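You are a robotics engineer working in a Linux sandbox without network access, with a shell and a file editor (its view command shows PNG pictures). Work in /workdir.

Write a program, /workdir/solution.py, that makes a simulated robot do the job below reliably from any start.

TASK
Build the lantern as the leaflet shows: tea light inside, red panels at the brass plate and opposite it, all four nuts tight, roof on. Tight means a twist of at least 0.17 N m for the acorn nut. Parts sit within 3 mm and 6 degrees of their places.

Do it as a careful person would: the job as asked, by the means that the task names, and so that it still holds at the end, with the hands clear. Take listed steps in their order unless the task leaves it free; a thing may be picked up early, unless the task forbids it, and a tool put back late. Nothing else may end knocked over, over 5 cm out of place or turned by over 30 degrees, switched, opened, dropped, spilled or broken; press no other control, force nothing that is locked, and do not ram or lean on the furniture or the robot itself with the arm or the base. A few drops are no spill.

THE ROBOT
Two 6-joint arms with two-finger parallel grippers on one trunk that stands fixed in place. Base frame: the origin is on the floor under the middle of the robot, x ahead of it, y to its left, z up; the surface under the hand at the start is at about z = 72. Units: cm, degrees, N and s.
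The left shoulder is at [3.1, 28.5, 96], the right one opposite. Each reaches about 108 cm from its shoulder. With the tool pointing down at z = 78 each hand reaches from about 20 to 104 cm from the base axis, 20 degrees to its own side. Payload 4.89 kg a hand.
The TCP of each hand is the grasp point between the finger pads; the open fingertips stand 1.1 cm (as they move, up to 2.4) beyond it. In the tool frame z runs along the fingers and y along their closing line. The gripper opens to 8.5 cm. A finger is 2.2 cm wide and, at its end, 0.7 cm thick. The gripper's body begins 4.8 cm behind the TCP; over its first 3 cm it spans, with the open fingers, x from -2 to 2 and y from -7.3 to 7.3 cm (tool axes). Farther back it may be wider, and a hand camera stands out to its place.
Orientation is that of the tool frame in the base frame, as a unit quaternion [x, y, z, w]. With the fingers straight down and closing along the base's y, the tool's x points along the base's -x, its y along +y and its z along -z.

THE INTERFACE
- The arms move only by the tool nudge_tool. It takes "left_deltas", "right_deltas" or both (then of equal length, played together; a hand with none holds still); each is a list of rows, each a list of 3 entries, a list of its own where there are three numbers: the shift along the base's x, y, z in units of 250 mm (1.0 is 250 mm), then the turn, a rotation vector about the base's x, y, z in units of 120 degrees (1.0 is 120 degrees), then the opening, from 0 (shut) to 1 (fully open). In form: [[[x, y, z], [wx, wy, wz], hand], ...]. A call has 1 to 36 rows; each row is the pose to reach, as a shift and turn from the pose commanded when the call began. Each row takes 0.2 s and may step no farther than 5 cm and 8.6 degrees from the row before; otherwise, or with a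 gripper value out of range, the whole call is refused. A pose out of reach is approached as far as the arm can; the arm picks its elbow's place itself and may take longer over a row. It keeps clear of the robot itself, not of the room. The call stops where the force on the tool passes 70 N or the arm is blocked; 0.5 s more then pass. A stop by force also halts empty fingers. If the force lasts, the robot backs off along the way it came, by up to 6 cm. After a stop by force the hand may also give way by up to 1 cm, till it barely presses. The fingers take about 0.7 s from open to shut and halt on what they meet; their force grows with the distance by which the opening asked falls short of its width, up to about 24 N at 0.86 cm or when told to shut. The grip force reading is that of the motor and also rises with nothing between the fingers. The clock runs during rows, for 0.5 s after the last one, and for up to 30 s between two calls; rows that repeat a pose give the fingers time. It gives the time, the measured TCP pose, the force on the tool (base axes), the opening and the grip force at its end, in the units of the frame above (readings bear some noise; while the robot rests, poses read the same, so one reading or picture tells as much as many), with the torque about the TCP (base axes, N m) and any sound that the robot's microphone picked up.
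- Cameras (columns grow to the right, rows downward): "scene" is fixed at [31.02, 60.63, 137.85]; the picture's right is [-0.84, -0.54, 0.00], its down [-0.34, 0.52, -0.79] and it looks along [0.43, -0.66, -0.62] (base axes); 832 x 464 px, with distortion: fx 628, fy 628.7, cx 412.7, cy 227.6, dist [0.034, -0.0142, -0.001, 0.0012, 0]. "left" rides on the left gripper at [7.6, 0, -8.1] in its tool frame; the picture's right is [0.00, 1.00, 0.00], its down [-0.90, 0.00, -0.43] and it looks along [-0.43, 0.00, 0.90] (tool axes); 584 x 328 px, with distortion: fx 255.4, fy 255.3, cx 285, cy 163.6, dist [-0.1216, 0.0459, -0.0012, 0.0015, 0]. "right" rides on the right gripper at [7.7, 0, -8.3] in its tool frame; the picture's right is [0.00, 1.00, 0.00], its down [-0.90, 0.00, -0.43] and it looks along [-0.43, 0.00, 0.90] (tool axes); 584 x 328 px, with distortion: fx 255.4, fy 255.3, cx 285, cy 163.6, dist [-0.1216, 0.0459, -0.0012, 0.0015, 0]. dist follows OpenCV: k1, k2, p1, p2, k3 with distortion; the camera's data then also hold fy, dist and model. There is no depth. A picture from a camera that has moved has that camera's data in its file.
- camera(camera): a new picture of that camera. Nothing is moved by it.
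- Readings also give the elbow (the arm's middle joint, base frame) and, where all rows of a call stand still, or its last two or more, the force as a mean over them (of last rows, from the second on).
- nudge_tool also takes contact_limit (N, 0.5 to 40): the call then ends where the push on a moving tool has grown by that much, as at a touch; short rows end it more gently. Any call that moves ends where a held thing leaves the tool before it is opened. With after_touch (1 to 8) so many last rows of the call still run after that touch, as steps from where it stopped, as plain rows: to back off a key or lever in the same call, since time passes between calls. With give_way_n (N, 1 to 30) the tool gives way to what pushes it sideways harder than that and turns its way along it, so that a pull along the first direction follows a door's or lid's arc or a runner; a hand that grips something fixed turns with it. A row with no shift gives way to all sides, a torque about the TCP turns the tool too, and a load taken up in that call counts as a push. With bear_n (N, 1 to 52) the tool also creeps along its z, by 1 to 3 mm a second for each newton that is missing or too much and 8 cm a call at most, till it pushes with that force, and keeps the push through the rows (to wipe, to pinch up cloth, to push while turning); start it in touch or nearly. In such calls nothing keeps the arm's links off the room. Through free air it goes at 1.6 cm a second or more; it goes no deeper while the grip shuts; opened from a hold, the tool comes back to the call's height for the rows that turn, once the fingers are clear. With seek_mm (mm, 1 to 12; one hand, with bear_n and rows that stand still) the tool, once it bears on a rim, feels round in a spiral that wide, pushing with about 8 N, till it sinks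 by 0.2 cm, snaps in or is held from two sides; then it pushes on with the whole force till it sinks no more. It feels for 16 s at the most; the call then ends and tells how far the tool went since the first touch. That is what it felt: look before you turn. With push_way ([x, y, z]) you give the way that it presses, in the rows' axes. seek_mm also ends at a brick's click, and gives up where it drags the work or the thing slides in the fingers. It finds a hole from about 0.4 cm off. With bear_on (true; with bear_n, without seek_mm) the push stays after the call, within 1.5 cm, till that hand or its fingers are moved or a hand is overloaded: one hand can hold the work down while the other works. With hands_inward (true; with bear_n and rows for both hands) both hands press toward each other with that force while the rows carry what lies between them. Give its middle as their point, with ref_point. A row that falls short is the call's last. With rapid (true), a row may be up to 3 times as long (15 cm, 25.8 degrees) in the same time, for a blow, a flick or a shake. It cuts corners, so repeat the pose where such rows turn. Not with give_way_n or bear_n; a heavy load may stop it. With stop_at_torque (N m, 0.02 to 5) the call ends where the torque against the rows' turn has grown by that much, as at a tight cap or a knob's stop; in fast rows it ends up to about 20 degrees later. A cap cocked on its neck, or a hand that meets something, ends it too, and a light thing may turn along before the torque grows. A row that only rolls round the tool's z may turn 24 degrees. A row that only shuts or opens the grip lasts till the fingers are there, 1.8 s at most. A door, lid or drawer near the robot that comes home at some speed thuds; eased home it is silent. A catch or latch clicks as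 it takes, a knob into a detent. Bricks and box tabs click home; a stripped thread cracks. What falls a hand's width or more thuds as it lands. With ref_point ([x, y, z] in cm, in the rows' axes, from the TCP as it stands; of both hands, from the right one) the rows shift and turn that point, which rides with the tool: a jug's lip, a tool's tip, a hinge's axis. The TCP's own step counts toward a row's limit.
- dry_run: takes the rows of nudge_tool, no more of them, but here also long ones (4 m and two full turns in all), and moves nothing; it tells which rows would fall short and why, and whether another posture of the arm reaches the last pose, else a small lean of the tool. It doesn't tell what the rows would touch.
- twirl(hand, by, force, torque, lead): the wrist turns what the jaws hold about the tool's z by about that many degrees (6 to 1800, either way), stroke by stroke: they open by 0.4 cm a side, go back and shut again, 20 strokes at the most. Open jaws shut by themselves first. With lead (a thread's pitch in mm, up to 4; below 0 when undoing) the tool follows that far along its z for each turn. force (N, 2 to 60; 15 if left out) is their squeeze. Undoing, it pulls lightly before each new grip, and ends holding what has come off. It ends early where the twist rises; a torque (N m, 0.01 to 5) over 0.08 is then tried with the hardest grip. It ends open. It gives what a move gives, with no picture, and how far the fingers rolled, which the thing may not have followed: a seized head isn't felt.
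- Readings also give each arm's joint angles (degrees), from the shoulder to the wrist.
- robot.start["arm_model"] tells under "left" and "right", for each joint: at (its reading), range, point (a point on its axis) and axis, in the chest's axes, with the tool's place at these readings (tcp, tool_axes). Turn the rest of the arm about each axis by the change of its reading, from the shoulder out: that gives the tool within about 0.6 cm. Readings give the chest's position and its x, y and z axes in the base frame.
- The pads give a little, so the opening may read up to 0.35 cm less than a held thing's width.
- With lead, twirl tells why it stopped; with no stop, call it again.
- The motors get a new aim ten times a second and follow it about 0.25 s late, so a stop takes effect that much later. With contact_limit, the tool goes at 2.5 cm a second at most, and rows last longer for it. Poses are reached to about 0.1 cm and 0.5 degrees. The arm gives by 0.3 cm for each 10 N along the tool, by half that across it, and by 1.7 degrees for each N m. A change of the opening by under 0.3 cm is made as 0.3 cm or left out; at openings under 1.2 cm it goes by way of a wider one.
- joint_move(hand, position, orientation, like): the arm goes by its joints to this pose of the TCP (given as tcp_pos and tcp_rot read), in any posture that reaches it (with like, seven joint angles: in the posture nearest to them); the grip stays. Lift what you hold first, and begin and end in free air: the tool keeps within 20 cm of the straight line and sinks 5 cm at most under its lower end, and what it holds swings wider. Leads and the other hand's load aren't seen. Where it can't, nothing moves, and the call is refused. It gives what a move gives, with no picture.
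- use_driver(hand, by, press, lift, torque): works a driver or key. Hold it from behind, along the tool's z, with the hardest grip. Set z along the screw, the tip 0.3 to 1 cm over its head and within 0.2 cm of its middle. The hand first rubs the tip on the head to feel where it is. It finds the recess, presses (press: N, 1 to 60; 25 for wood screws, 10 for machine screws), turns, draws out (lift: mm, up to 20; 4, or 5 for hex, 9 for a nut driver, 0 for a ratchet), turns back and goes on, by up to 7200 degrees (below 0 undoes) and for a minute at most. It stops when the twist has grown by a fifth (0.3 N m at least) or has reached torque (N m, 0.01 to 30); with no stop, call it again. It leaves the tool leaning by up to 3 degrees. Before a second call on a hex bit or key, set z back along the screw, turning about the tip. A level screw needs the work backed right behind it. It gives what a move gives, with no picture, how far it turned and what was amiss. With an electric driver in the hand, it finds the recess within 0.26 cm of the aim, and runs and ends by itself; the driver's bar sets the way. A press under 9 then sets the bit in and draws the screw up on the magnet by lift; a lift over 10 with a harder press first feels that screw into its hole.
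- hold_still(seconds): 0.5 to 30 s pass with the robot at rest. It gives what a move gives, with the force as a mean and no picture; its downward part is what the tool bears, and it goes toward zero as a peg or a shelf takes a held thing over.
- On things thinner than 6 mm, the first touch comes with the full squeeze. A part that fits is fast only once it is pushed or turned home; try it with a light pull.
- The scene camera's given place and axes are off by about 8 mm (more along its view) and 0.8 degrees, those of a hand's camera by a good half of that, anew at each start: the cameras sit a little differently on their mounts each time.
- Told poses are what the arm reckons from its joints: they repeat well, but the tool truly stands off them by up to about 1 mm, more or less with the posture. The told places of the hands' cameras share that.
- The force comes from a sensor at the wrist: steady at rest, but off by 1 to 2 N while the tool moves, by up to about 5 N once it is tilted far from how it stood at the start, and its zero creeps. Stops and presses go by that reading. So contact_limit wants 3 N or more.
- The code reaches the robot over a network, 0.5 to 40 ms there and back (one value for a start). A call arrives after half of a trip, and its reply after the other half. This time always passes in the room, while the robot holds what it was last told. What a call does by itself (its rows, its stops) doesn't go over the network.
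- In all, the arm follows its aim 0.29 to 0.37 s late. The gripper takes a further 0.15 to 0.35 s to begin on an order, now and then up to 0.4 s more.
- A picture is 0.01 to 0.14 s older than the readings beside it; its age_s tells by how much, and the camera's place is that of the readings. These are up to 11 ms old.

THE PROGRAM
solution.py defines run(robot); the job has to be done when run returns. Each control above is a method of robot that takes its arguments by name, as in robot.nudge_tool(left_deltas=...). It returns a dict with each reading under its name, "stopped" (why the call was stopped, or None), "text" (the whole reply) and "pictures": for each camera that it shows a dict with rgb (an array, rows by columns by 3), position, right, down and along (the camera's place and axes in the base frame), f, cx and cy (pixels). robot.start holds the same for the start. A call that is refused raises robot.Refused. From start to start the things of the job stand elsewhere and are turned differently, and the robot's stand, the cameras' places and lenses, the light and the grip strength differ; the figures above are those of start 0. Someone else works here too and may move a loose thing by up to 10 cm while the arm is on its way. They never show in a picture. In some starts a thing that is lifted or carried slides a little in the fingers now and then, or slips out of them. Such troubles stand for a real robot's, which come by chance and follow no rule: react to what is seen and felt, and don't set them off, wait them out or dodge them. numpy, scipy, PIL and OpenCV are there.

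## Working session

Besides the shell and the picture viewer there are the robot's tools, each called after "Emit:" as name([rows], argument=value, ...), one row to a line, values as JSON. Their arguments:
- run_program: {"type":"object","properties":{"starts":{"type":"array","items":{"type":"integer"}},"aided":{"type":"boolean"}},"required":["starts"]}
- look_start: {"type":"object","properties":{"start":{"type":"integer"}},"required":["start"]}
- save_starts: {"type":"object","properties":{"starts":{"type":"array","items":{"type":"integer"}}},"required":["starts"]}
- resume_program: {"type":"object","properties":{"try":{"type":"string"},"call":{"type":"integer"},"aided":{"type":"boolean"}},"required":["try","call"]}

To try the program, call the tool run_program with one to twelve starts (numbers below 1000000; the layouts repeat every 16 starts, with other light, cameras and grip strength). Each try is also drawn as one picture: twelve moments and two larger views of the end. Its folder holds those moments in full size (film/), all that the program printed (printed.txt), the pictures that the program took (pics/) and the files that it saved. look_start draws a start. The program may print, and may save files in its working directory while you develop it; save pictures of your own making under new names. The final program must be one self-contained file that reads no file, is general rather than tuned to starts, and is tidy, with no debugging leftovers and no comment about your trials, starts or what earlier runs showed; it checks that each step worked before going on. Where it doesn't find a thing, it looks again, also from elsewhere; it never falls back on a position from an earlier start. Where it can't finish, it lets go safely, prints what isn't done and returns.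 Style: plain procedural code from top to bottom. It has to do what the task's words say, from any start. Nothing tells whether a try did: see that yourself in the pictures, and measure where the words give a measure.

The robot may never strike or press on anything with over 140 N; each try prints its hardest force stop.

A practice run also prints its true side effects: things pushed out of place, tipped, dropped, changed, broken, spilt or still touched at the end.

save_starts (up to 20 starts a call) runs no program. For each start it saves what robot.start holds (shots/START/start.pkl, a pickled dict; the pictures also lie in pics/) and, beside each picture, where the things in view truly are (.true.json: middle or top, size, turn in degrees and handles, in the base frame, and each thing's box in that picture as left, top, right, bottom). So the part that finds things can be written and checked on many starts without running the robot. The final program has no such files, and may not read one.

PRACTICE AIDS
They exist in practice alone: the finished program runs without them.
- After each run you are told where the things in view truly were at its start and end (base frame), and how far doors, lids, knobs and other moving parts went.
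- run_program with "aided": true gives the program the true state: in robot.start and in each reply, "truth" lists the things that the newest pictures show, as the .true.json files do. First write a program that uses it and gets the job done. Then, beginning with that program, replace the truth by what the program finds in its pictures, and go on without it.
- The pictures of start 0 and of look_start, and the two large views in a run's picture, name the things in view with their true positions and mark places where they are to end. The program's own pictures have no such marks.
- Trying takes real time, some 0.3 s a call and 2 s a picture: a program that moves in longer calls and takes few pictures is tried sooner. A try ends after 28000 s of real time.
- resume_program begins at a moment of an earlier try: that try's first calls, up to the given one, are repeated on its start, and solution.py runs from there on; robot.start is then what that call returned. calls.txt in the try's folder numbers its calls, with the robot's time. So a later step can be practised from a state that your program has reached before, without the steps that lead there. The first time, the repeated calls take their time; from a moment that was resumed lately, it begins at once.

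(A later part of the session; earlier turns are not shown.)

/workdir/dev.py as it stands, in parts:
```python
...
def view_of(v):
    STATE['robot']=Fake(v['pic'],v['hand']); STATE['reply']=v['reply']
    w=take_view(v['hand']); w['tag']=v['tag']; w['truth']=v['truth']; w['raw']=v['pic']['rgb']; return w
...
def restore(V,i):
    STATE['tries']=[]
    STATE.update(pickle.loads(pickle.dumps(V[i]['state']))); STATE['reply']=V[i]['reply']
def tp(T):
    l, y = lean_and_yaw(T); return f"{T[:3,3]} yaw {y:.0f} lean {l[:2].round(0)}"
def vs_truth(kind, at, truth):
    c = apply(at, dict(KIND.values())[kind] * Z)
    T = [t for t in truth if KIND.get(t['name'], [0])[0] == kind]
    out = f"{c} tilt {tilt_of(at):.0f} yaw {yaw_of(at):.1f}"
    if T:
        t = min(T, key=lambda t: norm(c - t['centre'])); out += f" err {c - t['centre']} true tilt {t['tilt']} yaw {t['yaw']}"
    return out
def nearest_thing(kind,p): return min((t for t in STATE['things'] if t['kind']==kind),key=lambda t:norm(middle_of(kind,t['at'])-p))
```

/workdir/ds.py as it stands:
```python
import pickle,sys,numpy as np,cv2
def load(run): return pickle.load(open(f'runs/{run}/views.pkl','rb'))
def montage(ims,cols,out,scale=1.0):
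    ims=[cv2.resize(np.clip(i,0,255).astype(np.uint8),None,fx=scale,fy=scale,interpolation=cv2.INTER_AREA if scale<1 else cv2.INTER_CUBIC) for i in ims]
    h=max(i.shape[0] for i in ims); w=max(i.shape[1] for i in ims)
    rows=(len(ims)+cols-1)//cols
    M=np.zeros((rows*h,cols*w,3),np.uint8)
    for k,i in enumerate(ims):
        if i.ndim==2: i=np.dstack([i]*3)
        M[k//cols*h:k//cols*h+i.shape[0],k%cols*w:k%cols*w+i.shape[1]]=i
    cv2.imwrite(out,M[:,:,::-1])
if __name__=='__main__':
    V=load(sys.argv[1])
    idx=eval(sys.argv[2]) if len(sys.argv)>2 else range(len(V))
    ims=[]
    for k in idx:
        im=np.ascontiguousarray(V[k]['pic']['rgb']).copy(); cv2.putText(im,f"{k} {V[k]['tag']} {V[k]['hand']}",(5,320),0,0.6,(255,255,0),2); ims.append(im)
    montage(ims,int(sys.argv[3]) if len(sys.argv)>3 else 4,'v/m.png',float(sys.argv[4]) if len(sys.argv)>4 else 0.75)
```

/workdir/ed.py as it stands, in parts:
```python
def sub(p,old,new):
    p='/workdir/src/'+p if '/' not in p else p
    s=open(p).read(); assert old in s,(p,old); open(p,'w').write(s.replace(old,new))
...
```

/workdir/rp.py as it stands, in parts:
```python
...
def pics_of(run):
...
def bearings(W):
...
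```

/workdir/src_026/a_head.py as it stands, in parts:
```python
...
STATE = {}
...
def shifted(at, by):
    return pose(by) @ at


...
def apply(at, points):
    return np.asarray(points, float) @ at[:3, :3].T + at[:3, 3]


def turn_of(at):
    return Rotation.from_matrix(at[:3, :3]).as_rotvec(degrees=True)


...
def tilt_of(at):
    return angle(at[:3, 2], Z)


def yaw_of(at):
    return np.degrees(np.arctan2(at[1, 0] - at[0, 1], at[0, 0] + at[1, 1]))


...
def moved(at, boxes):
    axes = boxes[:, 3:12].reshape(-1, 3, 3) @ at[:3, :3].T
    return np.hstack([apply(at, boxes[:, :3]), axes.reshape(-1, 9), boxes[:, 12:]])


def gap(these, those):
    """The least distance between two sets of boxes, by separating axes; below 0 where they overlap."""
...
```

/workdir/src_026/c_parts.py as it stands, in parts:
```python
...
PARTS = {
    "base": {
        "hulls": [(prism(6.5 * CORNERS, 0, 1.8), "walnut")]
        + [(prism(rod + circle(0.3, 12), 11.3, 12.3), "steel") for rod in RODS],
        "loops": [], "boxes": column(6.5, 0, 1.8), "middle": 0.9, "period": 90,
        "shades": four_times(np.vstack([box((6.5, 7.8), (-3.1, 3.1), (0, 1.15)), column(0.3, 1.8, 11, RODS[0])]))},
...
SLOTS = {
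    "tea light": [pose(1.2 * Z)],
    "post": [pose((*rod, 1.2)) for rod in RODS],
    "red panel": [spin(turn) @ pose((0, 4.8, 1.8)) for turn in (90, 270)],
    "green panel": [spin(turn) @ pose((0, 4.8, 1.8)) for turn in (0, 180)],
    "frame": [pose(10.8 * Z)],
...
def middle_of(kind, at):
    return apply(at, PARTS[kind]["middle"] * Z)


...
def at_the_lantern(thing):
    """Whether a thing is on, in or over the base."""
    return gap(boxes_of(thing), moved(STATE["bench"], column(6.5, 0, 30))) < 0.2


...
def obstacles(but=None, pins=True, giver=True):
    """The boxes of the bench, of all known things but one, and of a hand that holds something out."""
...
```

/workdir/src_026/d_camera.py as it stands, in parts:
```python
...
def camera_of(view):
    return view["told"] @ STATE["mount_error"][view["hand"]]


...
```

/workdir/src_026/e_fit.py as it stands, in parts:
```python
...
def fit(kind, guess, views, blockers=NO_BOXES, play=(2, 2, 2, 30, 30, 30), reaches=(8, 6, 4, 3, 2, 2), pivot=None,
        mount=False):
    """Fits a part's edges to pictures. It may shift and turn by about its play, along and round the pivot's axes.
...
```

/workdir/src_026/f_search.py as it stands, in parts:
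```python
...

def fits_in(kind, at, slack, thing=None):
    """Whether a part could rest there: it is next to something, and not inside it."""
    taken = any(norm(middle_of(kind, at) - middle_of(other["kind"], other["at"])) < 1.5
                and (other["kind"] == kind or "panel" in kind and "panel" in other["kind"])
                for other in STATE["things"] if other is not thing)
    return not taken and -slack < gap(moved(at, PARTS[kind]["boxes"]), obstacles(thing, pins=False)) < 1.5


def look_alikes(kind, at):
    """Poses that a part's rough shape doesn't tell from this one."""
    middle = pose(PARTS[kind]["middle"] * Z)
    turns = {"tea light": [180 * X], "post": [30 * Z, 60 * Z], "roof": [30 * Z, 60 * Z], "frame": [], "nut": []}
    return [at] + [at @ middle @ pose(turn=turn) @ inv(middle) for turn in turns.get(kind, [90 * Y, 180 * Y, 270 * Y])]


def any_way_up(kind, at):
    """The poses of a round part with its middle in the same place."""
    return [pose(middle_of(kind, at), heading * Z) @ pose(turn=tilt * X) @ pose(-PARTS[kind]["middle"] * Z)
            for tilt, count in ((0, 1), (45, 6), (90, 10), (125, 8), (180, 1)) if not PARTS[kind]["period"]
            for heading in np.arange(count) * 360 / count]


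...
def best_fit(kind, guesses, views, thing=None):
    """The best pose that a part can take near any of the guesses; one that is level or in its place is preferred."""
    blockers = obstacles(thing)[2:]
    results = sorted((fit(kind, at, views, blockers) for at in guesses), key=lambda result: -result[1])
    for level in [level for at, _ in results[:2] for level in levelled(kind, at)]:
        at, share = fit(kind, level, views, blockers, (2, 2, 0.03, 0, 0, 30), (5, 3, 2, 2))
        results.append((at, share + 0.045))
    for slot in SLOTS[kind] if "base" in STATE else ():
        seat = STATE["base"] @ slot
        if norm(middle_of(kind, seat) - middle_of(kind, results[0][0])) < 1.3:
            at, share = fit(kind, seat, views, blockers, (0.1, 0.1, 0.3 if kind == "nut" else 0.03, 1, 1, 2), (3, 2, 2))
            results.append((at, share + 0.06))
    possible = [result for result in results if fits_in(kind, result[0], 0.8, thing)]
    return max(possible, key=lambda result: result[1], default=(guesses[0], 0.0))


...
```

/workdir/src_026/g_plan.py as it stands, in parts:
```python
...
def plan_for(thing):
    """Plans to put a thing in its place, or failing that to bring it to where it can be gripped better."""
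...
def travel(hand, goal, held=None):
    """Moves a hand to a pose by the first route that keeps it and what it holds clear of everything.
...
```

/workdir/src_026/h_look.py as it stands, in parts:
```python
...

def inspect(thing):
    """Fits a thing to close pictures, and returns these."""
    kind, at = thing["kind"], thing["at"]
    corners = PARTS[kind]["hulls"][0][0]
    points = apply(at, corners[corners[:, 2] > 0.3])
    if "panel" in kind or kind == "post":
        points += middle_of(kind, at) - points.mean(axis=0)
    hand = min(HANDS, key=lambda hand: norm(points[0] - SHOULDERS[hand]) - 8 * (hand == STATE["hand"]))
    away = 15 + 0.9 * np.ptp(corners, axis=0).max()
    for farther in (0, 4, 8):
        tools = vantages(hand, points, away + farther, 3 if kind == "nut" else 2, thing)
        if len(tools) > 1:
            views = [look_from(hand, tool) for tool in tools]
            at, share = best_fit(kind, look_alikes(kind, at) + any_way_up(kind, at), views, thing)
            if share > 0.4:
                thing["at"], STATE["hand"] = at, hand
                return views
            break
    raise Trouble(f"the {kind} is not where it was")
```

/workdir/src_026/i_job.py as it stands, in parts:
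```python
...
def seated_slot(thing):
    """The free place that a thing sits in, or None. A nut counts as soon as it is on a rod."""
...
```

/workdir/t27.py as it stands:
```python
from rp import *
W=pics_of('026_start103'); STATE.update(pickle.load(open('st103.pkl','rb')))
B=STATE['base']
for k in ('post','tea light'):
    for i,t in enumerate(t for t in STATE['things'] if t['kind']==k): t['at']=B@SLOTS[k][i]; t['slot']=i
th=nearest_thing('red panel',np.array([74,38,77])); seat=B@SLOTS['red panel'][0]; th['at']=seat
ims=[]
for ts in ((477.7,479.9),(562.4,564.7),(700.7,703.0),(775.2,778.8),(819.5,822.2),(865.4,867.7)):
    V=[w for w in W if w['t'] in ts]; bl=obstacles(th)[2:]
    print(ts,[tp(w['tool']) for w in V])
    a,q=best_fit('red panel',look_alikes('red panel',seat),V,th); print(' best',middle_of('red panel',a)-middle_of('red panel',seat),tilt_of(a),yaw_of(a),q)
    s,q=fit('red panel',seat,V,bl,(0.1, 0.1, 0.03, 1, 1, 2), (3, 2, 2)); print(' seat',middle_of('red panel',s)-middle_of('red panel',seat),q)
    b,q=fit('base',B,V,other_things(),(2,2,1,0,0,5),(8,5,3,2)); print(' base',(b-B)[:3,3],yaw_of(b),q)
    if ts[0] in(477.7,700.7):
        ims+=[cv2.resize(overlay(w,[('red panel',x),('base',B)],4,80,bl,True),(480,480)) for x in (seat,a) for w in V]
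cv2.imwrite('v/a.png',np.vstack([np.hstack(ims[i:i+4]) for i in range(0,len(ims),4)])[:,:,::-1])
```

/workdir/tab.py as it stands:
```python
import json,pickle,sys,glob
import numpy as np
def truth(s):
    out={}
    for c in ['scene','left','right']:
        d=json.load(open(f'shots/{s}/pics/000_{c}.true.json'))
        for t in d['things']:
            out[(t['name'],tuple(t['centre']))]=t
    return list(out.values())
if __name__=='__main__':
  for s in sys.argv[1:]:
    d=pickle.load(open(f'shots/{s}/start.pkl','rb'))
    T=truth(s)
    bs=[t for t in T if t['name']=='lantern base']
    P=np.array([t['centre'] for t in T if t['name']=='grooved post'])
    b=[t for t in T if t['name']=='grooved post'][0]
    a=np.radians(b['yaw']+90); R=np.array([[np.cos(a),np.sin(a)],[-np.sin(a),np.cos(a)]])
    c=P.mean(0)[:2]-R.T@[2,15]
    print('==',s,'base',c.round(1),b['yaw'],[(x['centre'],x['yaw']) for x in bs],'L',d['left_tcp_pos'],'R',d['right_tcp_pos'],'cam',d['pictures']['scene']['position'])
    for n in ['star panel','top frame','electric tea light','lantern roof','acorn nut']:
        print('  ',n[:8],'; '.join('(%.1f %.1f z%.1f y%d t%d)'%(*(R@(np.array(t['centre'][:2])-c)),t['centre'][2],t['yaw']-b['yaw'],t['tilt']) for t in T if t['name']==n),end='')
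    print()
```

View /workdir/v/a.png

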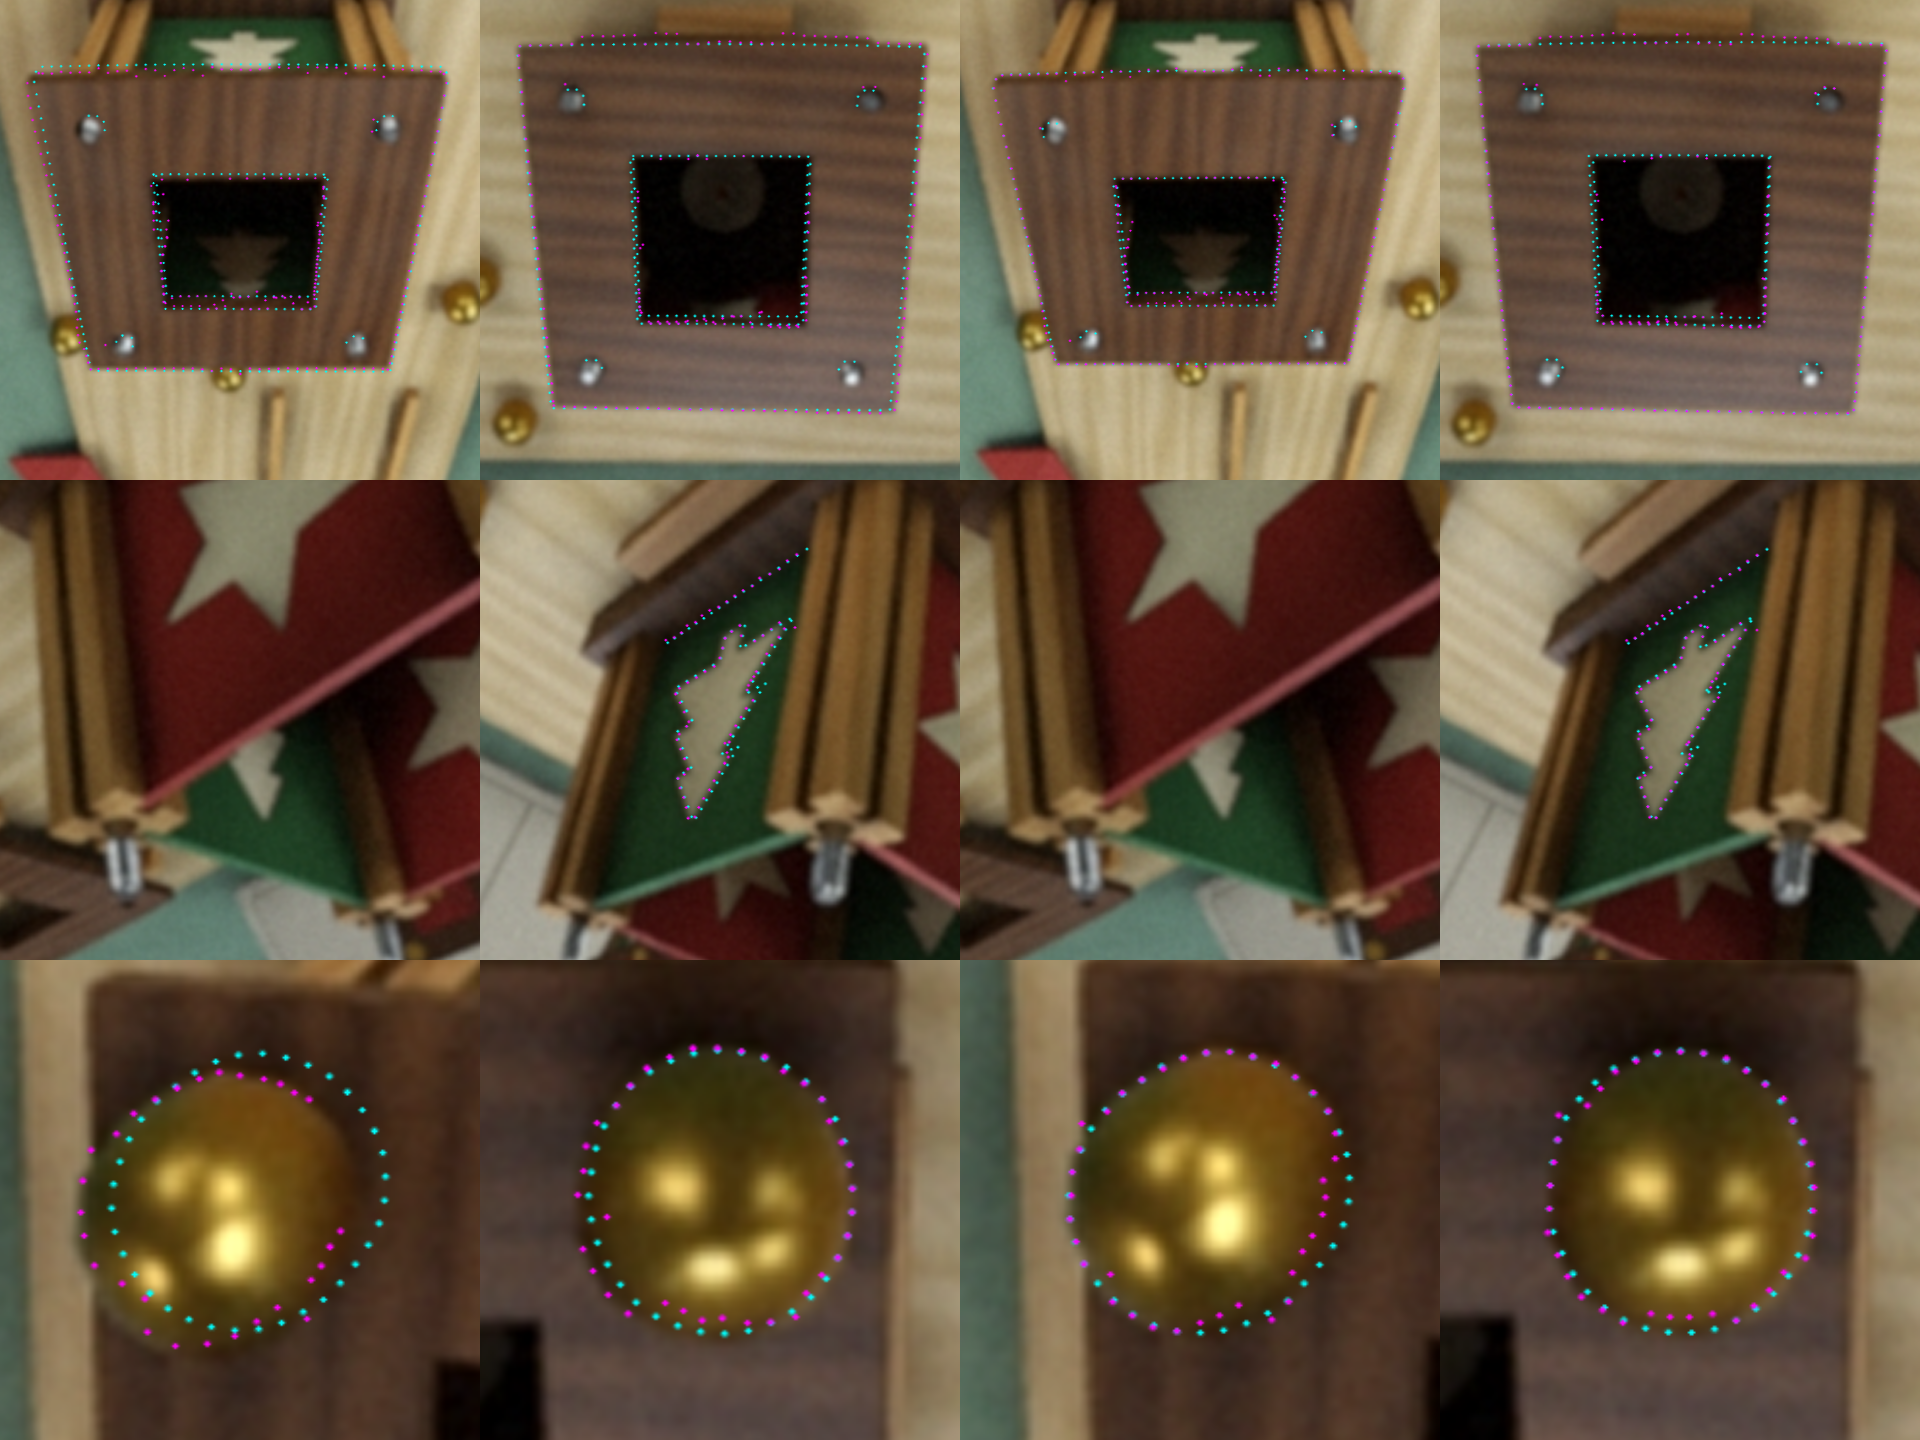

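```bash
cd /workdir && cat > t30.py <<'E'
from rp import *
W=pics_of('026_start100'); STATE.update(pickle.load(open('st100.pkl','rb')))
B=STATE['base']
for k in ('post','tea light','red panel','green panel','frame'):
    for i,t in enumerate(t for t in STATE['things'] if t['kind']==k): t['at']=B@SLOTS[k][i]; t['slot']=i
kind='frame'; seat=B@SLOTS[kind][0]; th=nearest_thing(kind,seat[:3,3]); bl=obstacles(th)[2:]
for a,b in((820,825),(870,872),(895,927),(937,945),(1217,1237),(1568,1591)):
    V=[w for w in W if a<=w['t']<=b]
    a_,q=fit(kind,seat,V,bl,(.2,.2,1,10,10,2),(6,4,3,2,2)); print(a,middle_of(kind,a_)-middle_of(kind,seat),turn_of(a_@inv(seat)),q)
E
python3 t30.py; awk '$2>770 && $2<822' runs/026_start100/calls.txt | awk '{printf "%s ", $2}'
```

```text
820 [-0.08  0.05  0.21] [2.68 0.02 0.49] 0.6733301191058835
870 [0.   0.09 0.23] [1.8  0.08 0.08] 0.4358457589367248
895 [-0.17  0.09 -0.  ] [0.22 0.13 0.26] 0.6704308473327059
937 [-0.19 -0.01  0.01] [-0.09 -0.02  0.35] 0.6727326938510201
1217 [-0.06 -0.11  0.02] [-0.05  0.   -0.89] 0.6590074155997174
1568 [-0.07 -0.06  0.05] [ 0.01  0.17 -0.91] 0.6324052633835152
772.2 773.5 773.5 775.5 779.6 780.9 784.4 785.7 789.5 790.7 794.7 796.0 800.1 801.4 807.6 809.7 811.1 812.8 817.2 821.1 821.1 
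```

```bash
cd /workdir && cat runs/026_start104/printed.txt | cut -c1-200; python3 tab.py 104; cat > t31.py <<'E'
from rp import *
W=pics_of('026_start104'); 
last=0
for w in W:
    if w['t']>780 and w['tool'][2,3]<92: print(w['t'],w['hand'][0],tp(w['tool']).replace('  ',' '))
E
python3 t31.py | head -70
```

```text
Setback: the nut has been moved.
Setback: stopped in row 3 (left hand): the held thing left the tool; the commanded pose is now the measured one.
Setback: stopped in row 3 (left hand): the held thing left the tool; the commanded pose is now the measured one.
Setback: stopped in row 9 (left hand): the held thing left the tool; the commanded pose is now the measured one.
Setback: stopped in row 21 (right hand): the held thing left the tool; the commanded pose is now the measured one.
Setback: no nut is to be seen.
Setback: no nut is to be seen.
Setback: no nut is to be seen.
Setback: no nut is to be seen.
Setback: no nut is to be seen.
Setback: no nut is to be seen.
Setback: no nut is to be seen.
Setback: no nut is to be seen.
Setback: no nut is to be seen.
Setback: no nut is to be seen.
Setback: no nut is to be seen.
Stopped: no nut is to be seen. Not in place: nut, roof.
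== 104 base [81.  11.8] -90.0 [([81.0, 11.8, 79.0], -90.0)] L [65.92, 29.72, 103.85] R [52.53, -19.48, 106.4] cam [ 34.43 -84.56 150.84]
   star pan (-7.0 26.5 z77.3 y0 t0); (5.0 26.5 z77.3 y0 t0)   top fram (7.0 -27.0 z74.5 y0 t0)   electric (-7.9 -20.5 z74.7 y121 t0)   lantern  (-9.0 -30.4 z75.4 y173 t0)   acorn nu (-7.0 -12.5 z74.1 y0 t0); (-2.2 -10.6 z74.1 y20 t0); (1.5 -16.5 z74.1 y178 t0); (18.3 -16.3 z73.1 y150 t123)
789.8 r [ 75.57 -13.45 82.35] yaw -90 lean [ 0. 18.]
793.3 r [ 76.03 -10.28 82.81] yaw 0 lean [0. 0.]
796.8 r [ 72.97 -10.23 83.37] yaw 90 lean [20. -0.]
812.1 l [ 73.08 -10.25 80.66] yaw 30 lean [-0. -0.]
827.1 l [76.08 7.1 90.53] yaw 0 lean [-0. -0.]
1040.8 r [78.66 -1.88 82.81] yaw -90 lean [0. 0.]
1043.0 r [80.92 -3.62 81.51] yaw -45 lean [20. -0.]
1049.3 r [78.56 1.27 83.32] yaw 90 lean [20. -0.]
1066.8 l [77.85 -0.34 80.71] yaw 60 lean [13. -8.]
1126.7 r [80.8 -3.59 81.55] yaw -45 lean [20. 0.]
1128.6 r [76.09 -3.58 81.32] yaw -45 lean [ 20. -35.]
1134.9 r [78.6  1.4 83.35] yaw 90 lean [20. 0.]
1155.0 l [76.97 -0.22 80.73] yaw 49 lean [ 13. -15.]
1171.4 l [59.47 23.93 78.62] yaw -0 lean [ 0. -15.]
1189.6 l [59.74 23.84 82.49] yaw -90 lean [-20.  0.]
1193.0 l [63.01 23.89 81.95] yaw -0 lean [0. 0.]
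1196.5 l [62.47 27.08 81.49] yaw 90 lean [ 0. 18.]
1204.2 l [59.82 24.  79.76] yaw 30 lean [0. 0.]
1270.4 l [82.31 -4.76 83.34] yaw -90 lean [-20. -0.]
1273.9 l [82.79 -4.69 83.28] yaw -0 lean [ -0. -18.]
1277.4 l [82.42 -1.53 82.78] yaw 90 lean [ 0. -0.]
1288.6 l [82.35 -4.64 80.69] yaw -60 lean [-0. 0.]
1359.3 l [81.77 -6.61 82.95] yaw -45 lean [ -0. -18.]
1362.8 l [79.37 -5.28 82.91] yaw 45 lean [ 20. -35.]
1365.4 l [82.29 -1.33 82.73] yaw 90 lean [ 0. -0.]
1376.3 l [82.27 -4.43 80.7 ] yaw -60 lean [-0. 0.]
1392.1 l [85.75 7.06 90.46] yaw 0 lean [0. 0.]
1599.9 l [59.67 23.83 82.45] yaw -90 lean [-20.  0.]
1603.4 l [62.88 23.97 81.81] yaw -0 lean [ 0. -0.]
1606.8 l [62.28 27.22 81.49] yaw 90 lean [ 0. 18.]
1615.2 l [59.85 23.95 79.83] yaw 0 lean [0. 0.]
1630.4 l [76.1 16.63 90.46] yaw 0 lean [0. 0.]
1835.7 l [95.79 -4.5 82.08] yaw -90 lean [-20. -18.]
1840.3 l [96.35 -4.25 82.25] yaw -0 lean [ -0. -35.]
1842.6 l [98.26 0.71 80.94] yaw 45 lean [-20. -18.]
1873.6 r [95.88 -4.24 79.42] yaw -2 lean [ -1. -27.]
1949.9 l [74.99 47.79 91.56] yaw -50 lean [-0. 0.]
1952.2 l [91.03 41.82 91.52] yaw -0 lean [0. 0.]
1955.1 l [91.69 19.74 91.22] yaw -70 lean [ 0. -10.]
1973.8 r [ 75.03 -24.  91.54] yaw 50 lean [1. 0.]
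1976.1 r [ 90.93 -18.09 91.49] yaw -0 lean [-0. 0.]
1979.0 r [88.55 4.01 90.47] yaw 70 lean [ 0. -20.]
2044.5 l [75.  47.76 91.5 ] yaw -50 lean [-0. 0.]
2046.8 l [91.1 41.83 91.57] yaw 0 lean [ 0. -0.]
2049.7 l [91.66 19.77 91.23] yaw -70 lean [ -0. -10.]
2068.4 r [ 74.97 -23.98 91.54] yaw 50 lean [0. 0.]
2070.7 r [ 91.03 -18.1  91.55] yaw 0 lean [-0. 0.]
2073.5 r [88.48 4.  90.42] yaw 70 lean [ 0. -20.]
2139.9 l [75.07 47.72 91.59] yaw -50 lean [-0. -0.]
2142.1 l [91.1 41.86 91.52] yaw -0 lean [-0. 0.]
2145.0 l [91.66 19.72 91.25] yaw -70 lean [ 0. -10.]
2163.7 r [ 74.91 -24.  91.49] yaw 50 lean [-0. -0.]
2166.0 r [ 91.  -18.15 91.55] yaw 0 lean [0. 0.]
2168.9 r [88.55 4.03 90.49] yaw 70 lean [ 0. -20.]
2234.8 l [75.01 47.81 91.52] yaw -50 lean [-0. 0.]
2237.1 l [91.08 41.85 91.49] yaw 0 lean [ 0. -0.]
2240.0 l [91.59 19.73 91.24] yaw -70 lean [ -0. -10.]
2258.7 r [ 74.93 -24.01 91.54] yaw 50 lean [ 0. -0.]
2261.0 r [ 90.97 -18.07 91.48] yaw -0 lean [-0. 0.]
2263.9 r [88.54 4.02 90.45] yaw 70 lean [ 0. -20.]
2329.8 l [74.92 47.79 91.55] yaw -50 lean [-0. 0.]
2332.1 l [91.14 41.83 91.51] yaw 0 lean [-0. -0.]
2334.9 l [91.59 19.77 91.31] yaw -70 lean [ 0. -10.]
2353.7 r [ 74.98 -23.98 91.6 ] yaw 50 lean [0. 0.]
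2355.9 r [ 90.99 -18.1  91.48] yaw -0 lean [-0. 0.]
2358.8 r [88.62 3.98 90.5 ] yaw 70 lean [ 0. -20.]
2425.5 l [75.07 47.76 91.51] yaw -50 lean [-0. 0.]
2427.8 l [91.08 41.9 91.55] yaw -0 lean [0. 0.]
2430.7 l [91.63 19.71 91.24] yaw -70 lean [ -0. -10.]
2449.2 r [ 75.01 -24.12 91.53] yaw 50 lean [ 0. -0.]
```

```bash
cd /workdir && awk '$2>1870 && $2<1915' runs/026_start104/calls.txt | awk '{printf "%s:%s ", $1,$2}'; echo; cat > t32.py <<'E'
from rp import *
import dev
W=pics_of('026_start104'); bearings(W); pickle.dump({k:v for k,v in STATE.items() if k not in('robot','reply')},open(f'st104.pkl','wb'))
for t in STATE['things']: print('  ',t['kind'],middle_of(t['kind'],t['at']),round(tilt_of(t['at'])),round(yaw_of(t['at'])))
E
python3 t32.py | grep "nut\|roof"
```

```text
858:1872.3 859:1873.6 860:1873.6 861:1875.5 862:1878.3 863:1879.9 864:1881.0 865:1882.2 866:1883.2 867:1884.5 868:1889.2 869:1890.0 870:1891.3 871:1892.7 872:1893.9 873:1895.4 874:1899.4 875:1901.9 876:1901.9 877:1904.3 878:1904.3 879:1907.2 880:1907.2 881:1910.0 882:1910.1 883:1912.7 884:1912.7 
   roof [ 71.95 -18.66  74.11] 0 83
   nut [82.44 -4.7  74.08] 0 18
   nut [73.91 -0.66 74.08] 0 -33
   nut [78.73  1.24 74.08] 0 -10
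   nut [98.94 -4.48 73.4 ] 45 10
```

View /workdir/runs/026_start104/film.png

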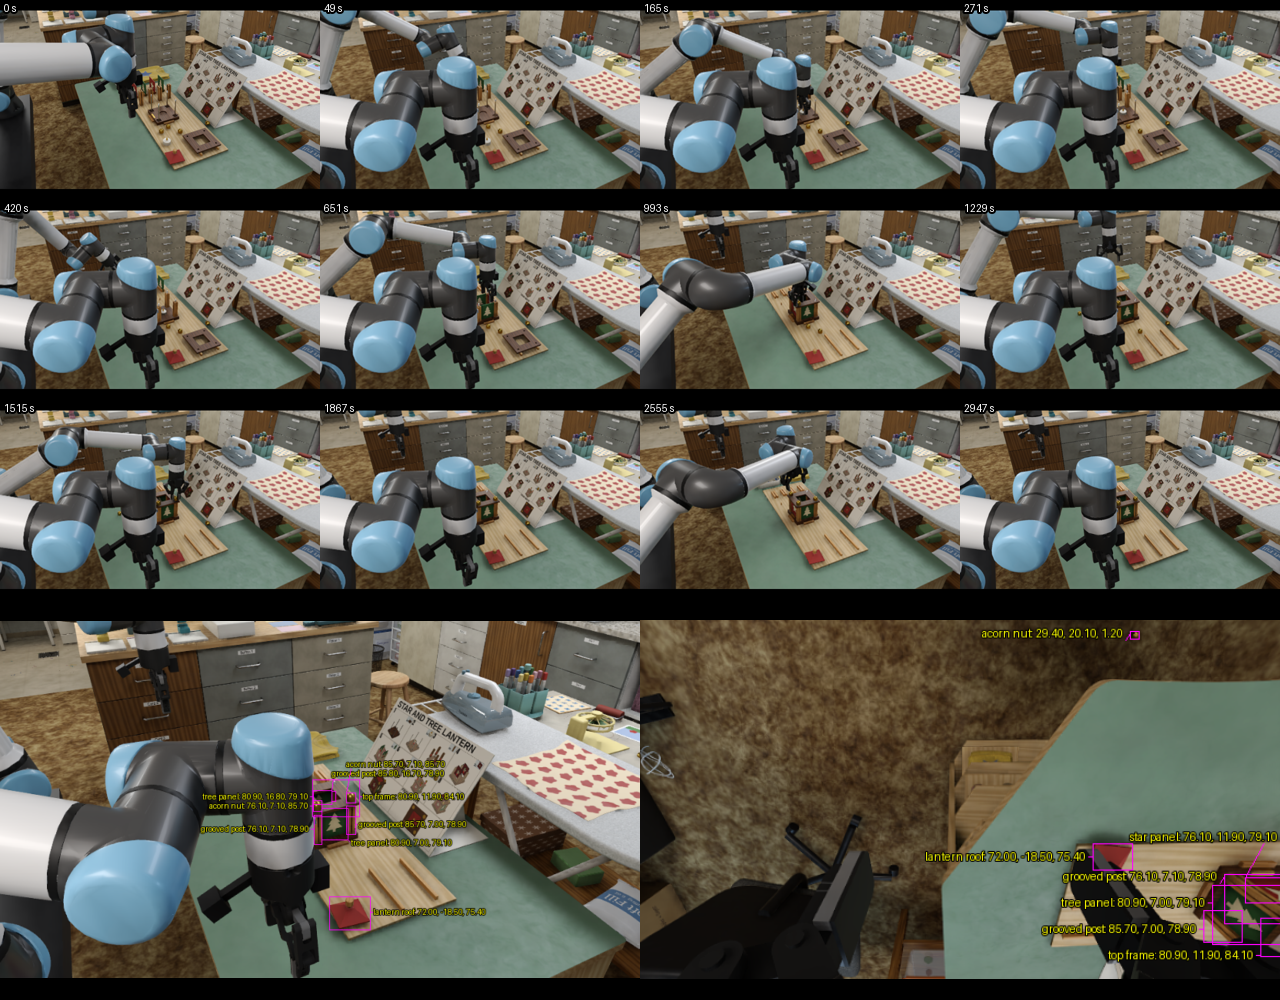

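```bash
cd /workdir && for r in runs/02[2-5]_*; do [ -f $r/log.txt ] && grep -A12 "DEV DROP nut\|TROUBLE.*left the tool" $r/log.txt | grep "DEV DROP nut\|TROUBLE.*left the tool\|survey" | sed -e 's/survey.*missing/ /' -e 's/red panel[^;]*;//g; s/green panel[^;]*;//g; s/post[^;]*;//g; s/frame[^;]*;//g; s/roof[^;]*;//g; s/tea light[^;]*;//g' -e 's/: the held thing.*measured one//' -e 's/  */ /g' | cut -c1-170 | sed "s|^|${r:5} |"; done | grep -A1 "DROP nut" | grep -v "^--" | head -50; grep -h "TROUBLE.*left the tool" runs/02[0-5]_*/log.txt | sed 's/.*stopped in //; s/: the held.*one//' | cut -c1-90
```

```text
024_start48 [572s c254 v68] DEV DROP nut from [61.33 4.45 88.87]
024_start48 [619s c281 v78] [] nut [ 78.4 -15.2 74.1] t0; nut [81.9 -9.4 74.1] t0; nut [93.8 -8.5 73.4] t45; nut [58. 24.4 73.5] t7
024_start48 [1071s c425 v95] DEV DROP nut from [58.89 -9.49 92.9 ]
024_start48 [1118s c450 v105] [] nut [58.9 -9.5 73.2] t0; nut [81.9 -9.4 74.1] t0; nut [93.8 -8.4 73.4] t45
025_start71 [453s c225 v63] DEV DROP nut from [63.1 0.14 83.2 ]
025_start71 [495s c253 v73] [] nut [82.6 -4.7 74.1] t0; nut [80.1 -0.8 74.1] t0; nut [94.9 -2. 74.1] t0; nut [63.2 0. 73.2] t0
025_start71 [798s c369 v85] DEV DROP nut from [68.19 16.45 92.86]
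025_start71 [834s c393 v95] [] nut [82.7 -4.7 74.1] t0; nut [94.9 -2. 74.1] t0; nut [46.7 19.7 73.4] t16
025_start71 [1196s c537 v112] DEV DROP nut from [82.51 -4.59 88.88]
025_start71 [1238s c564 v122] [] nut [82.6 -4.7 74.1] t0; nut [94.9 -2. 74.1] t0
025_start71 [1550s c682 v134] DEV DROP nut from [85.75 18.86 88.87]
025_start71  survey(kind)
row 4 (left hand) < travel < travel < put < advance < build < run
row 30 (left hand) < travel < travel < put < advance < build < run
row 16 (left hand) < travel < travel < put < advance < build < run
row 4 (left hand) < travel < travel < put < advance < build < run
row 7 (left hand) < travel < travel < put < advance < build < run
row 20 (left hand) < travel < travel < hand_over < advance < build < run < run
row 5 (right hand) < travel < travel < hand_over < advance < build < run < run
row 16 (left hand) < travel < travel < put < put < advance < build
row 9 (left hand) < travel < travel < hand_over < advance < build < run < run
row 3 (left hand) < pull_on < lift < pick < advance < build
```

```bash
cd /workdir && cat > t33.py <<'E'
from rp import *
import dev
W=pics_of('026_start104'); STATE.update(pickle.load(open('st104.pkl','rb')))
B=STATE['base']
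for k in ('post','tea light','red panel','green panel','frame','nut'):
    for i,t in enumerate(t for t in STATE['things'] if t['kind']==k):
        if t['at'][0,3]>97: th=t; continue
        j=i if k!='nut' else i+1
        t['at']=B@SLOTS[k][j]; t['slot']=j
V=[w for w in W if 1835<w['t']<1843]
th['at'],q=best_fit('nut',look_alikes('nut',th['at'])+any_way_up('nut',th['at']),V,th); print(middle_of('nut',th['at']),tilt_of(th['at']),q)
STATE['reply']={}
p=plan_for(th); h=p['hand']; print(h,tp(p['at']@p['grip']['pose']),'->',tp(p['target']['at']@p['grip']['pose']),tilt_of(p['target']['at']))
T=shifted(p['at']@p['grip']['pose'],1.5*Z); th.update(grip=p['grip'],in_hand=inv(p['grip']['pose']))
STATE['reply']={f'{h}_tcp_pos':T[:3,3],f'{h}_tcp_rot':Rotation.from_matrix(T[:3,:3]).as_quat()}
def fo(hand,path,**k):
    for i,a in enumerate(path): print(i+1,middle_of('nut',a@th['in_hand']),tp(a))
    return 'x'
dev.follow=fo
try: travel(h,shifted(p['target']['at']@p['grip']['pose'],3.7*Z),th)
except Trouble: pass
pickle.dump(th['at'],open('nut104.pkl','wb'))
E
python3 t33.py
```

```text
[99.22 -4.37 73.17] 123.00000005291245 0.859449481436191
right [98.19 -4.33 74.92] yaw -2 lean [ -1. -27.] -> [58.87 -0.09 74.92] yaw -0 lean [ -0. -27.] 123.0000041697438
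1 [99.22 -4.37 77.31] [98.19 -4.33 79.06] yaw -2 lean [ -1. -27.]
2 [99.22 -4.37 79.95] [98.19 -4.33 81.7 ] yaw -2 lean [ -1. -27.]
3 [99.22 -4.37 82.59] [98.19 -4.33 84.34] yaw -2 lean [ -1. -27.]
4 [99.22 -4.37 85.23] [98.19 -4.33 86.98] yaw -2 lean [ -1. -27.]
5 [99.22 -4.37 87.87] [98.19 -4.33 89.62] yaw -2 lean [ -1. -27.]
6 [99.22 -4.37 87.87] [98.19 -4.33 89.62] yaw -2 lean [ -1. -27.]
7 [96.42 -4.07 87.87] [95.38 -4.03 89.62] yaw -2 lean [ -1. -27.]
8 [93.61 -3.76 87.87] [92.57 -3.73 89.62] yaw -2 lean [ -1. -27.]
9 [90.8  -3.46 87.87] [89.77 -3.42 89.62] yaw -2 lean [ -1. -27.]
10 [87.99 -3.15 87.87] [86.96 -3.12 89.62] yaw -2 lean [ -1. -27.]
11 [85.18 -2.84 87.87] [84.15 -2.82 89.62] yaw -2 lean [ -1. -27.]
12 [82.38 -2.54 87.87] [81.34 -2.51 89.62] yaw -1 lean [ -1. -27.]
13 [79.57 -2.23 87.87] [78.53 -2.21 89.62] yaw -1 lean [ -1. -27.]
14 [76.76 -1.93 87.87] [75.72 -1.91 89.62] yaw -1 lean [ -0. -27.]
15 [73.95 -1.62 87.87] [72.92 -1.61 89.62] yaw -1 lean [ -0. -27.]
16 [71.14 -1.31 87.87] [70.11 -1.3  89.62] yaw -1 lean [ -0. -27.]
17 [68.33 -1.01 87.87] [67.3  -1.   89.62] yaw -1 lean [ -0. -27.]
18 [65.53 -0.7  87.87] [64.49 -0.7  89.62] yaw -0 lean [ -0. -27.]
19 [62.72 -0.4  87.87] [61.68 -0.39 89.62] yaw -0 lean [ -0. -27.]
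20 [59.91 -0.09 87.87] [58.87 -0.09 89.62] yaw -0 lean [ -0. -27.]
21 [59.91 -0.09 87.87] [58.87 -0.09 89.62] yaw -0 lean [ -0. -27.]
22 [59.91 -0.09 85.12] [58.87 -0.09 86.87] yaw -0 lean [ -0. -27.]
23 [59.91 -0.09 82.37] [58.87 -0.09 84.12] yaw -0 lean [ -0. -27.]
24 [59.91 -0.09 79.62] [58.87 -0.09 81.37] yaw -0 lean [ -0. -27.]
25 [59.91 -0.09 76.87] [58.87 -0.09 78.62] yaw -0 lean [ -0. -27.]
26 [59.91 -0.09 76.87] [58.87 -0.09 78.62] yaw -0 lean [ -0. -27.]
```

```bash
cd /workdir && for s in 101 102 105 106 107 108 109; do echo $s $(tail -1 runs/026_start$s/calls.txt | awk '{print $2}') $(cat runs/026_start$s/printed.txt | cut -c10-70 | tr '\n' '|'); done; cat t22.py | head -30
```

```text
101 1771.8 rn is built.|
102 2180.2 stopped in row 10 (left hand): the held thing left the tool; |the fingers met something on their way to the nut.|the fingers met something on their way to the nut.|rn is built.|
105 1778.9 rn is built.|
106 1760.0 rn is built.|
107 1836.4 rn is built.|
108 1988.0 stopped in row 5 (right hand): the held thing left the tool; |rn is built.|
109 1982.1 stopped in row 16 (left hand): the held thing left the tool; |rn is built.|
from dev import *
for run,i,kind,c in (('024_start69',178,'green panel',(81.7,21.7,74.3)),('024_start78',86,'red panel',(80.5,25,74.1)),('024_start78',146,'red panel',(78.2,24.7,74)),('024_start70',58,'tea light',(68,-7,74.7)),('024_start66',86,'red panel',(52.4,-17.5,76))):
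    V=load(run); restore(V,i); W=[view_of(V[j]) for j in (i-1,i)]; th=nearest_thing(kind,np.array(c)); t0=time.time()
    th['at'],q=best_fit(kind,look_alikes(kind,th['at'])+any_way_up(kind,th['at']),W,th); print(run,q,vs_truth(kind,th['at'],V[i]['truth']),f'{time.time()-t0:.1f}s'); del V
    STATE['setbacks']=0; t0=time.time(); p=plan_for(th)
    print('  plan',p and (p['hand'],p['cost'],p['grip']['width'],tp(p['at']@p['grip']['pose'])),f'{time.time()-t0:.1f}s')
    for sb in (0,1,2,3) if 'panel' in kind else ():
        STATE['setbacks']=sb; t0=time.time(); r=nudge_plan(th); print('   nudge',r[0],tp(r[1]),r[2],r[3],f'{time.time()-t0:.1f}s'); STATE['tries'].append((middle_of(kind,th['at']),r[2]))
```

Emit:
save_starts(starts=[101,102,105,106,107,108,109])

```text
shots/101: start.pkl, pics/000_scene.true.json, pics/000_right.true.json, pics/000_left.true.json
shots/102: start.pkl, pics/000_scene.true.json, pics/000_right.true.json, pics/000_left.true.json
shots/105: start.pkl, pics/000_scene.true.json, pics/000_right.true.json, pics/000_left.true.json
shots/106: start.pkl, pics/000_scene.true.json, pics/000_right.true.json, pics/000_left.true.json
shots/107: start.pkl, pics/000_scene.true.json, pics/000_right.true.json, pics/000_left.true.json
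shots/108: start.pkl, pics/000_scene.true.json, pics/000_right.true.json, pics/000_left.true.json
shots/109: start.pkl, pics/000_scene.true.json, pics/000_right.true.json, pics/000_left.true.json
```

```bash
cd /workdir && python3 tab.py 102 | cut -c1-600; cat > t31.py <<'E'
from rp import *
W=pics_of('026_start102'); 
for w in W:
    if w['t']>880 and w['tool'][2,3]<91: print(w['t'],w['hand'][0],tp(w['tool']).replace('  ',' '))
E
python3 t31.py | head -40
```

```text
== 102 base [76.   1.8] -90.0 [] L [57.88, 28.76, 104.9] R [64.6, -34.96, 103.13] cam [ 52.69  48.45 160.58]
   star pan (-7.0 26.5 z77.3 y0 t0); (5.0 26.5 z77.3 y0 t0)   top fram (7.0 -27.0 z74.5 y0 t0)   electric (-17.8 -19.6 z73.8 y198 t0)   lantern  (-11.4 -31.4 z75.4 y-64 t0)   acorn nu (-11.0 -13.6 z74.1 y187 t0); (-1.0 -12.5 z74.1 y0 t0); (4.0 -13.9 z74.1 y185 t0); (13.9 -14.2 z74.1 y-86 t0)
921.4 r [ 74.81 -13.86 82.72] yaw -90 lean [0. 0.]
924.2 r [ 72.33 -15.65 81.4 ] yaw -45 lean [ 20. -35.]
927.7 r [ 77.14 -11.51 82.92] yaw 45 lean [20. 0.]
938.7 r [ 75.71 -11.56 80.71] yaw -53 lean [9. 9.]
958.4 r [71.48 -2.97 90.75] yaw -0 lean [ 0. 15.]
1158.8 r [ 46.88 -13.06 80.42] yaw -90 lean [ 0. 18.]
1162.3 r [ 47.42 -10.04 80.84] yaw -0 lean [-0. -0.]
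1165.9 r [44.41 -9.95 81.35] yaw 90 lean [20. 0.]
1183.8 r [39.2 -9.98 78.11] yaw 0 lean [ 1. -49.]
1242.9 r [ 47.15 -13.31 81.55] yaw -90 lean [ 0. 18.]
1246.4 r [ 47.78 -10.22 81.99] yaw -0 lean [-0. -0.]
1250.0 r [47.23 -7.12 81.48] yaw 90 lean [-0. 18.]
1268.8 r [40.84 -8.29 79.17] yaw -13 lean [-15. -33.]
1284.5 r [ 56.39 -10.21 78.66] yaw -0 lean [ 0. 30.]
1302.9 r [ 57.23 -10.33 81.58] yaw -90 lean [-20. 18.]
1306.5 r [ 57.8 -10.26 81.48] yaw 0 lean [-0. -0.]
1310.0 r [ 54.65 -10.13 81.91] yaw 90 lean [20. 0.]
1327.0 r [50.2 -9.93 78.33] yaw 0 lean [ 0. -45.]
1342.9 r [ 56.32 -10.28 78.58] yaw -0 lean [ 0. 33.]
1361.1 r [ 57.46 -13.22 81.95] yaw -90 lean [-0. 18.]
1364.6 r [ 58.12 -10.24 82.34] yaw -0 lean [-0. 0.]
1368.2 r [57.55 -7.09 82.02] yaw 90 lean [ 0. 18.]
1384.3 l [ 55.48 -10.08 79.79] yaw 30 lean [ 0. -0.]
1401.8 l [71.29 6.67 90.48] yaw -0 lean [-0. -0.]
1606.0 r [ 82.14 -14.33 82.83] yaw -45 lean [ 0. -0.]
1608.8 r [ 77.91 -15.14 82.6 ] yaw -0 lean [ 20. -35.]
1611.3 r [ 82.14 -12.86 82.95] yaw 45 lean [20. 0.]
1633.4 l [ 79.62 -12.15 80.79] yaw 48 lean [ 0. -3.]
1654.0 l [80.93 6.64 90.71] yaw -0 lean [ 0. -0.]
1856.3 r [ 89.9 -15.58 82.44] yaw -90 lean [-0. -0.]
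1859.9 r [ 90.39 -12.41 83.13] yaw -0 lean [ 0. -18.]
1863.4 r [ 89.97 -12.27 83.05] yaw 90 lean [20. 0.]
1873.0 r [ 90.02 -12.09 80.8 ] yaw -0 lean [-3. 1.]
1888.8 r [80.93 -2.89 90.84] yaw -1 lean [0. 0.]
1918.8 r [80.85 -3.01 90.68] yaw -135 lean [-0. 1.]
2126.8 r [ 66.54 -29.73 86.58] yaw -0 lean [-0. -0.]
2130.4 r [ 64.66 -31.93 86.45] yaw 90 lean [20. -0.]
2136.3 r [ 64.66 -29.59 83.57] yaw 27 lean [-0. 0.]
```

```bash
cd /workdir
cat > e30.py <<'E'
from ed import *
sub('src/f_search.py','''def fits_in(kind, at, slack, thing=None):
    """Whether a part could rest there: it is next to something, and not inside it."""
    taken = any(norm(middle_of(kind, at) - middle_of(other["kind"], other["at"])) < 1.5
                and (other["kind"] == kind or "panel" in kind and "panel" in other["kind"])
                for other in STATE["things"] if other is not thing)
    return not taken and -slack < gap(moved(at, PARTS[kind]["boxes"]), obstacles(thing, pins=False)) < 1.5
''','''def overlap(kind, at, thing=None):
    """How deep a part at a pose would be inside the bench or another thing."""
    return -gap(moved(at, PARTS[kind]["boxes"]), obstacles(thing, pins=False))


def fits_in(kind, at, slack, thing=None):
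    """Whether a part could rest there: it is next to something, and not inside it."""
    taken = any(norm(middle_of(kind, at) - middle_of(other["kind"], other["at"])) < 1.5
                and (other["kind"] == kind or "panel" in kind and "panel" in other["kind"])
                for other in STATE["things"] if other is not thing)
    return not taken and -1.5 < overlap(kind, at, thing) < slack
''')
sub('src/f_search.py','''    """The best pose that a part can take near any of the guesses; one that is level or in its place is preferred."""
''','''    """The best pose that a part can take near any of the guesses.

    One that is level or in its place is preferred, and one that is sunk into something else is doubted.
    """
''')
sub('src/f_search.py','''        results.append((at, share + 0.045))
''','''        results.append((at, share + 0.045))
    results = [(at, share - 0.6 * max(0, overlap(kind, at, thing) - 0.3)) for at, share in results]
''')
sub('src/h_look.py','''def inspect(thing):
    """Fits a thing to close pictures, and returns these."""
''','''def inspect(thing, more=0):
    """Fits a thing to close pictures, so many more than usual, and returns these."""
''')
sub('src/h_look.py','''3 if kind == "nut" else 2, thing)''','''more + (3 if kind == "nut" else 2), thing)''')
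E
python3 e30.py
cat > t34.py <<'E'
"""regression of best_fit on logged inspections: old (src_026) against new"""
from dev import *
import dev,glob
G=dev.__dict__; new=G['best_fit']; ns=dict(G); exec(compile(open('src_026/f_search.py').read(),'old','exec'),ns); old=ns['best_fit']
n=0
for run in sys.argv[1:]:
    V=load(run); i=0
    while i<len(V):
        if V[i]['tag']!='inspect': i+=1; continue
        restore(V,i); cam=camera_of(view_of(V[i])); 
        def miss(t):
            l=apply(inv(cam),middle_of(t['kind'],t['at'])); return norm(l/norm(l)-[0,-.17,.985])+abs(norm(l)-22)/200
        th=min(STATE['things'],key=lambda t:miss(t)+.02*(t['slot'] is not None)); kind=th['kind']; c=3 if kind=='nut' else 2
        if i+c>len(V) or any(v['tag']!='inspect' for v in V[i:i+c]): i+=1; continue
        W=[view_of(v) for v in V[i:i+c]]; g=look_alikes(kind,th['at'])+any_way_up(kind,th['at'])
        if kind!='nut' or tilt_of(th['at'])>5:
            th['slot']=None; b,qb=new(kind,g,W,th); n+=1
            if overlap(kind,b,th)>0.2 or at_the_lantern(th) or qb<.55:
                a,qa=old(kind,g,W,th)
                if norm(middle_of(kind,a)-middle_of(kind,b))>.08 or abs(qa-qb)>.06:
                    T=V[i+c-1]['truth']; print(run,i,kind,f'old {qa:.2f}',vs_truth(kind,a,T)[-75:],seated_slot({**th,'at':a}),f'\n      new {qb:.2f}',vs_truth(kind,b,T)[-75:],seated_slot({**th,'at':b}),flush=True)
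        i+=c
    del V
print(n,'inspections')
E
(time python3 t34.py 025_start1 025_start66 025_start67 025_start70 022_start55 > o1.txt) 2>&1 | grep real & python3 t34.py 025_start69 025_start75 025_start78 025_start76 022_start56 022_start60 > o2.txt; wait; cat o1.txt o2.txt; python3 t27.py | grep -A1 "^(4\|^(5"
```

```text
real	0m38.712s
022_start55 81 green panel old 0.71 08  6.99 78.97] tilt 1 yaw -0.6 err [-0.02  0.09 -0.13] true tilt 0 yaw 0.0 1 
      new 0.68   7.   79.11] tilt 0 yaw -179.6 err [-0.04  0.1   0.01] true tilt 0 yaw 0.0 1
85 inspections
025_start69 182 red panel old 0.75 0.74 75.37] tilt 101 yaw 120.1 err [0.02 0.04 0.07] true tilt 101 yaw 131.0 None 
      new 0.48 0.74 75.37] tilt 101 yaw 120.1 err [0.02 0.04 0.07] true tilt 101 yaw 131.0 None
022_start60 123 green panel old 0.70 04  1.97 78.98] tilt 2 yaw -0.2 err [-0.06  0.07 -0.12] true tilt 0 yaw 0.0 1 
      new 0.69   1.95 79.14] tilt 0 yaw -179.8 err [-0.1   0.05  0.04] true tilt 0 yaw 0.0 1
123 inspections
(477.7, 479.9) ['[69.64  7.18 90.51] yaw 0 lean [ 20. -35.]', '[69.2   8.11 90.49] yaw 45 lean [ 20. -35.]']
 best [ 0.04 -0.09 -0.01] 0.5454588069276453 90.18463523942215 0.812141186069026
--
(562.4, 564.7) ['[69.7   7.12 90.66] yaw -0 lean [ 19. -35.]', '[69.27  8.14 90.68] yaw 45 lean [ 20. -35.]']
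 best [ 0.03 -0.08 -0.01] 0.47872458510202803 90.12762728516886 0.8356648913916074
```

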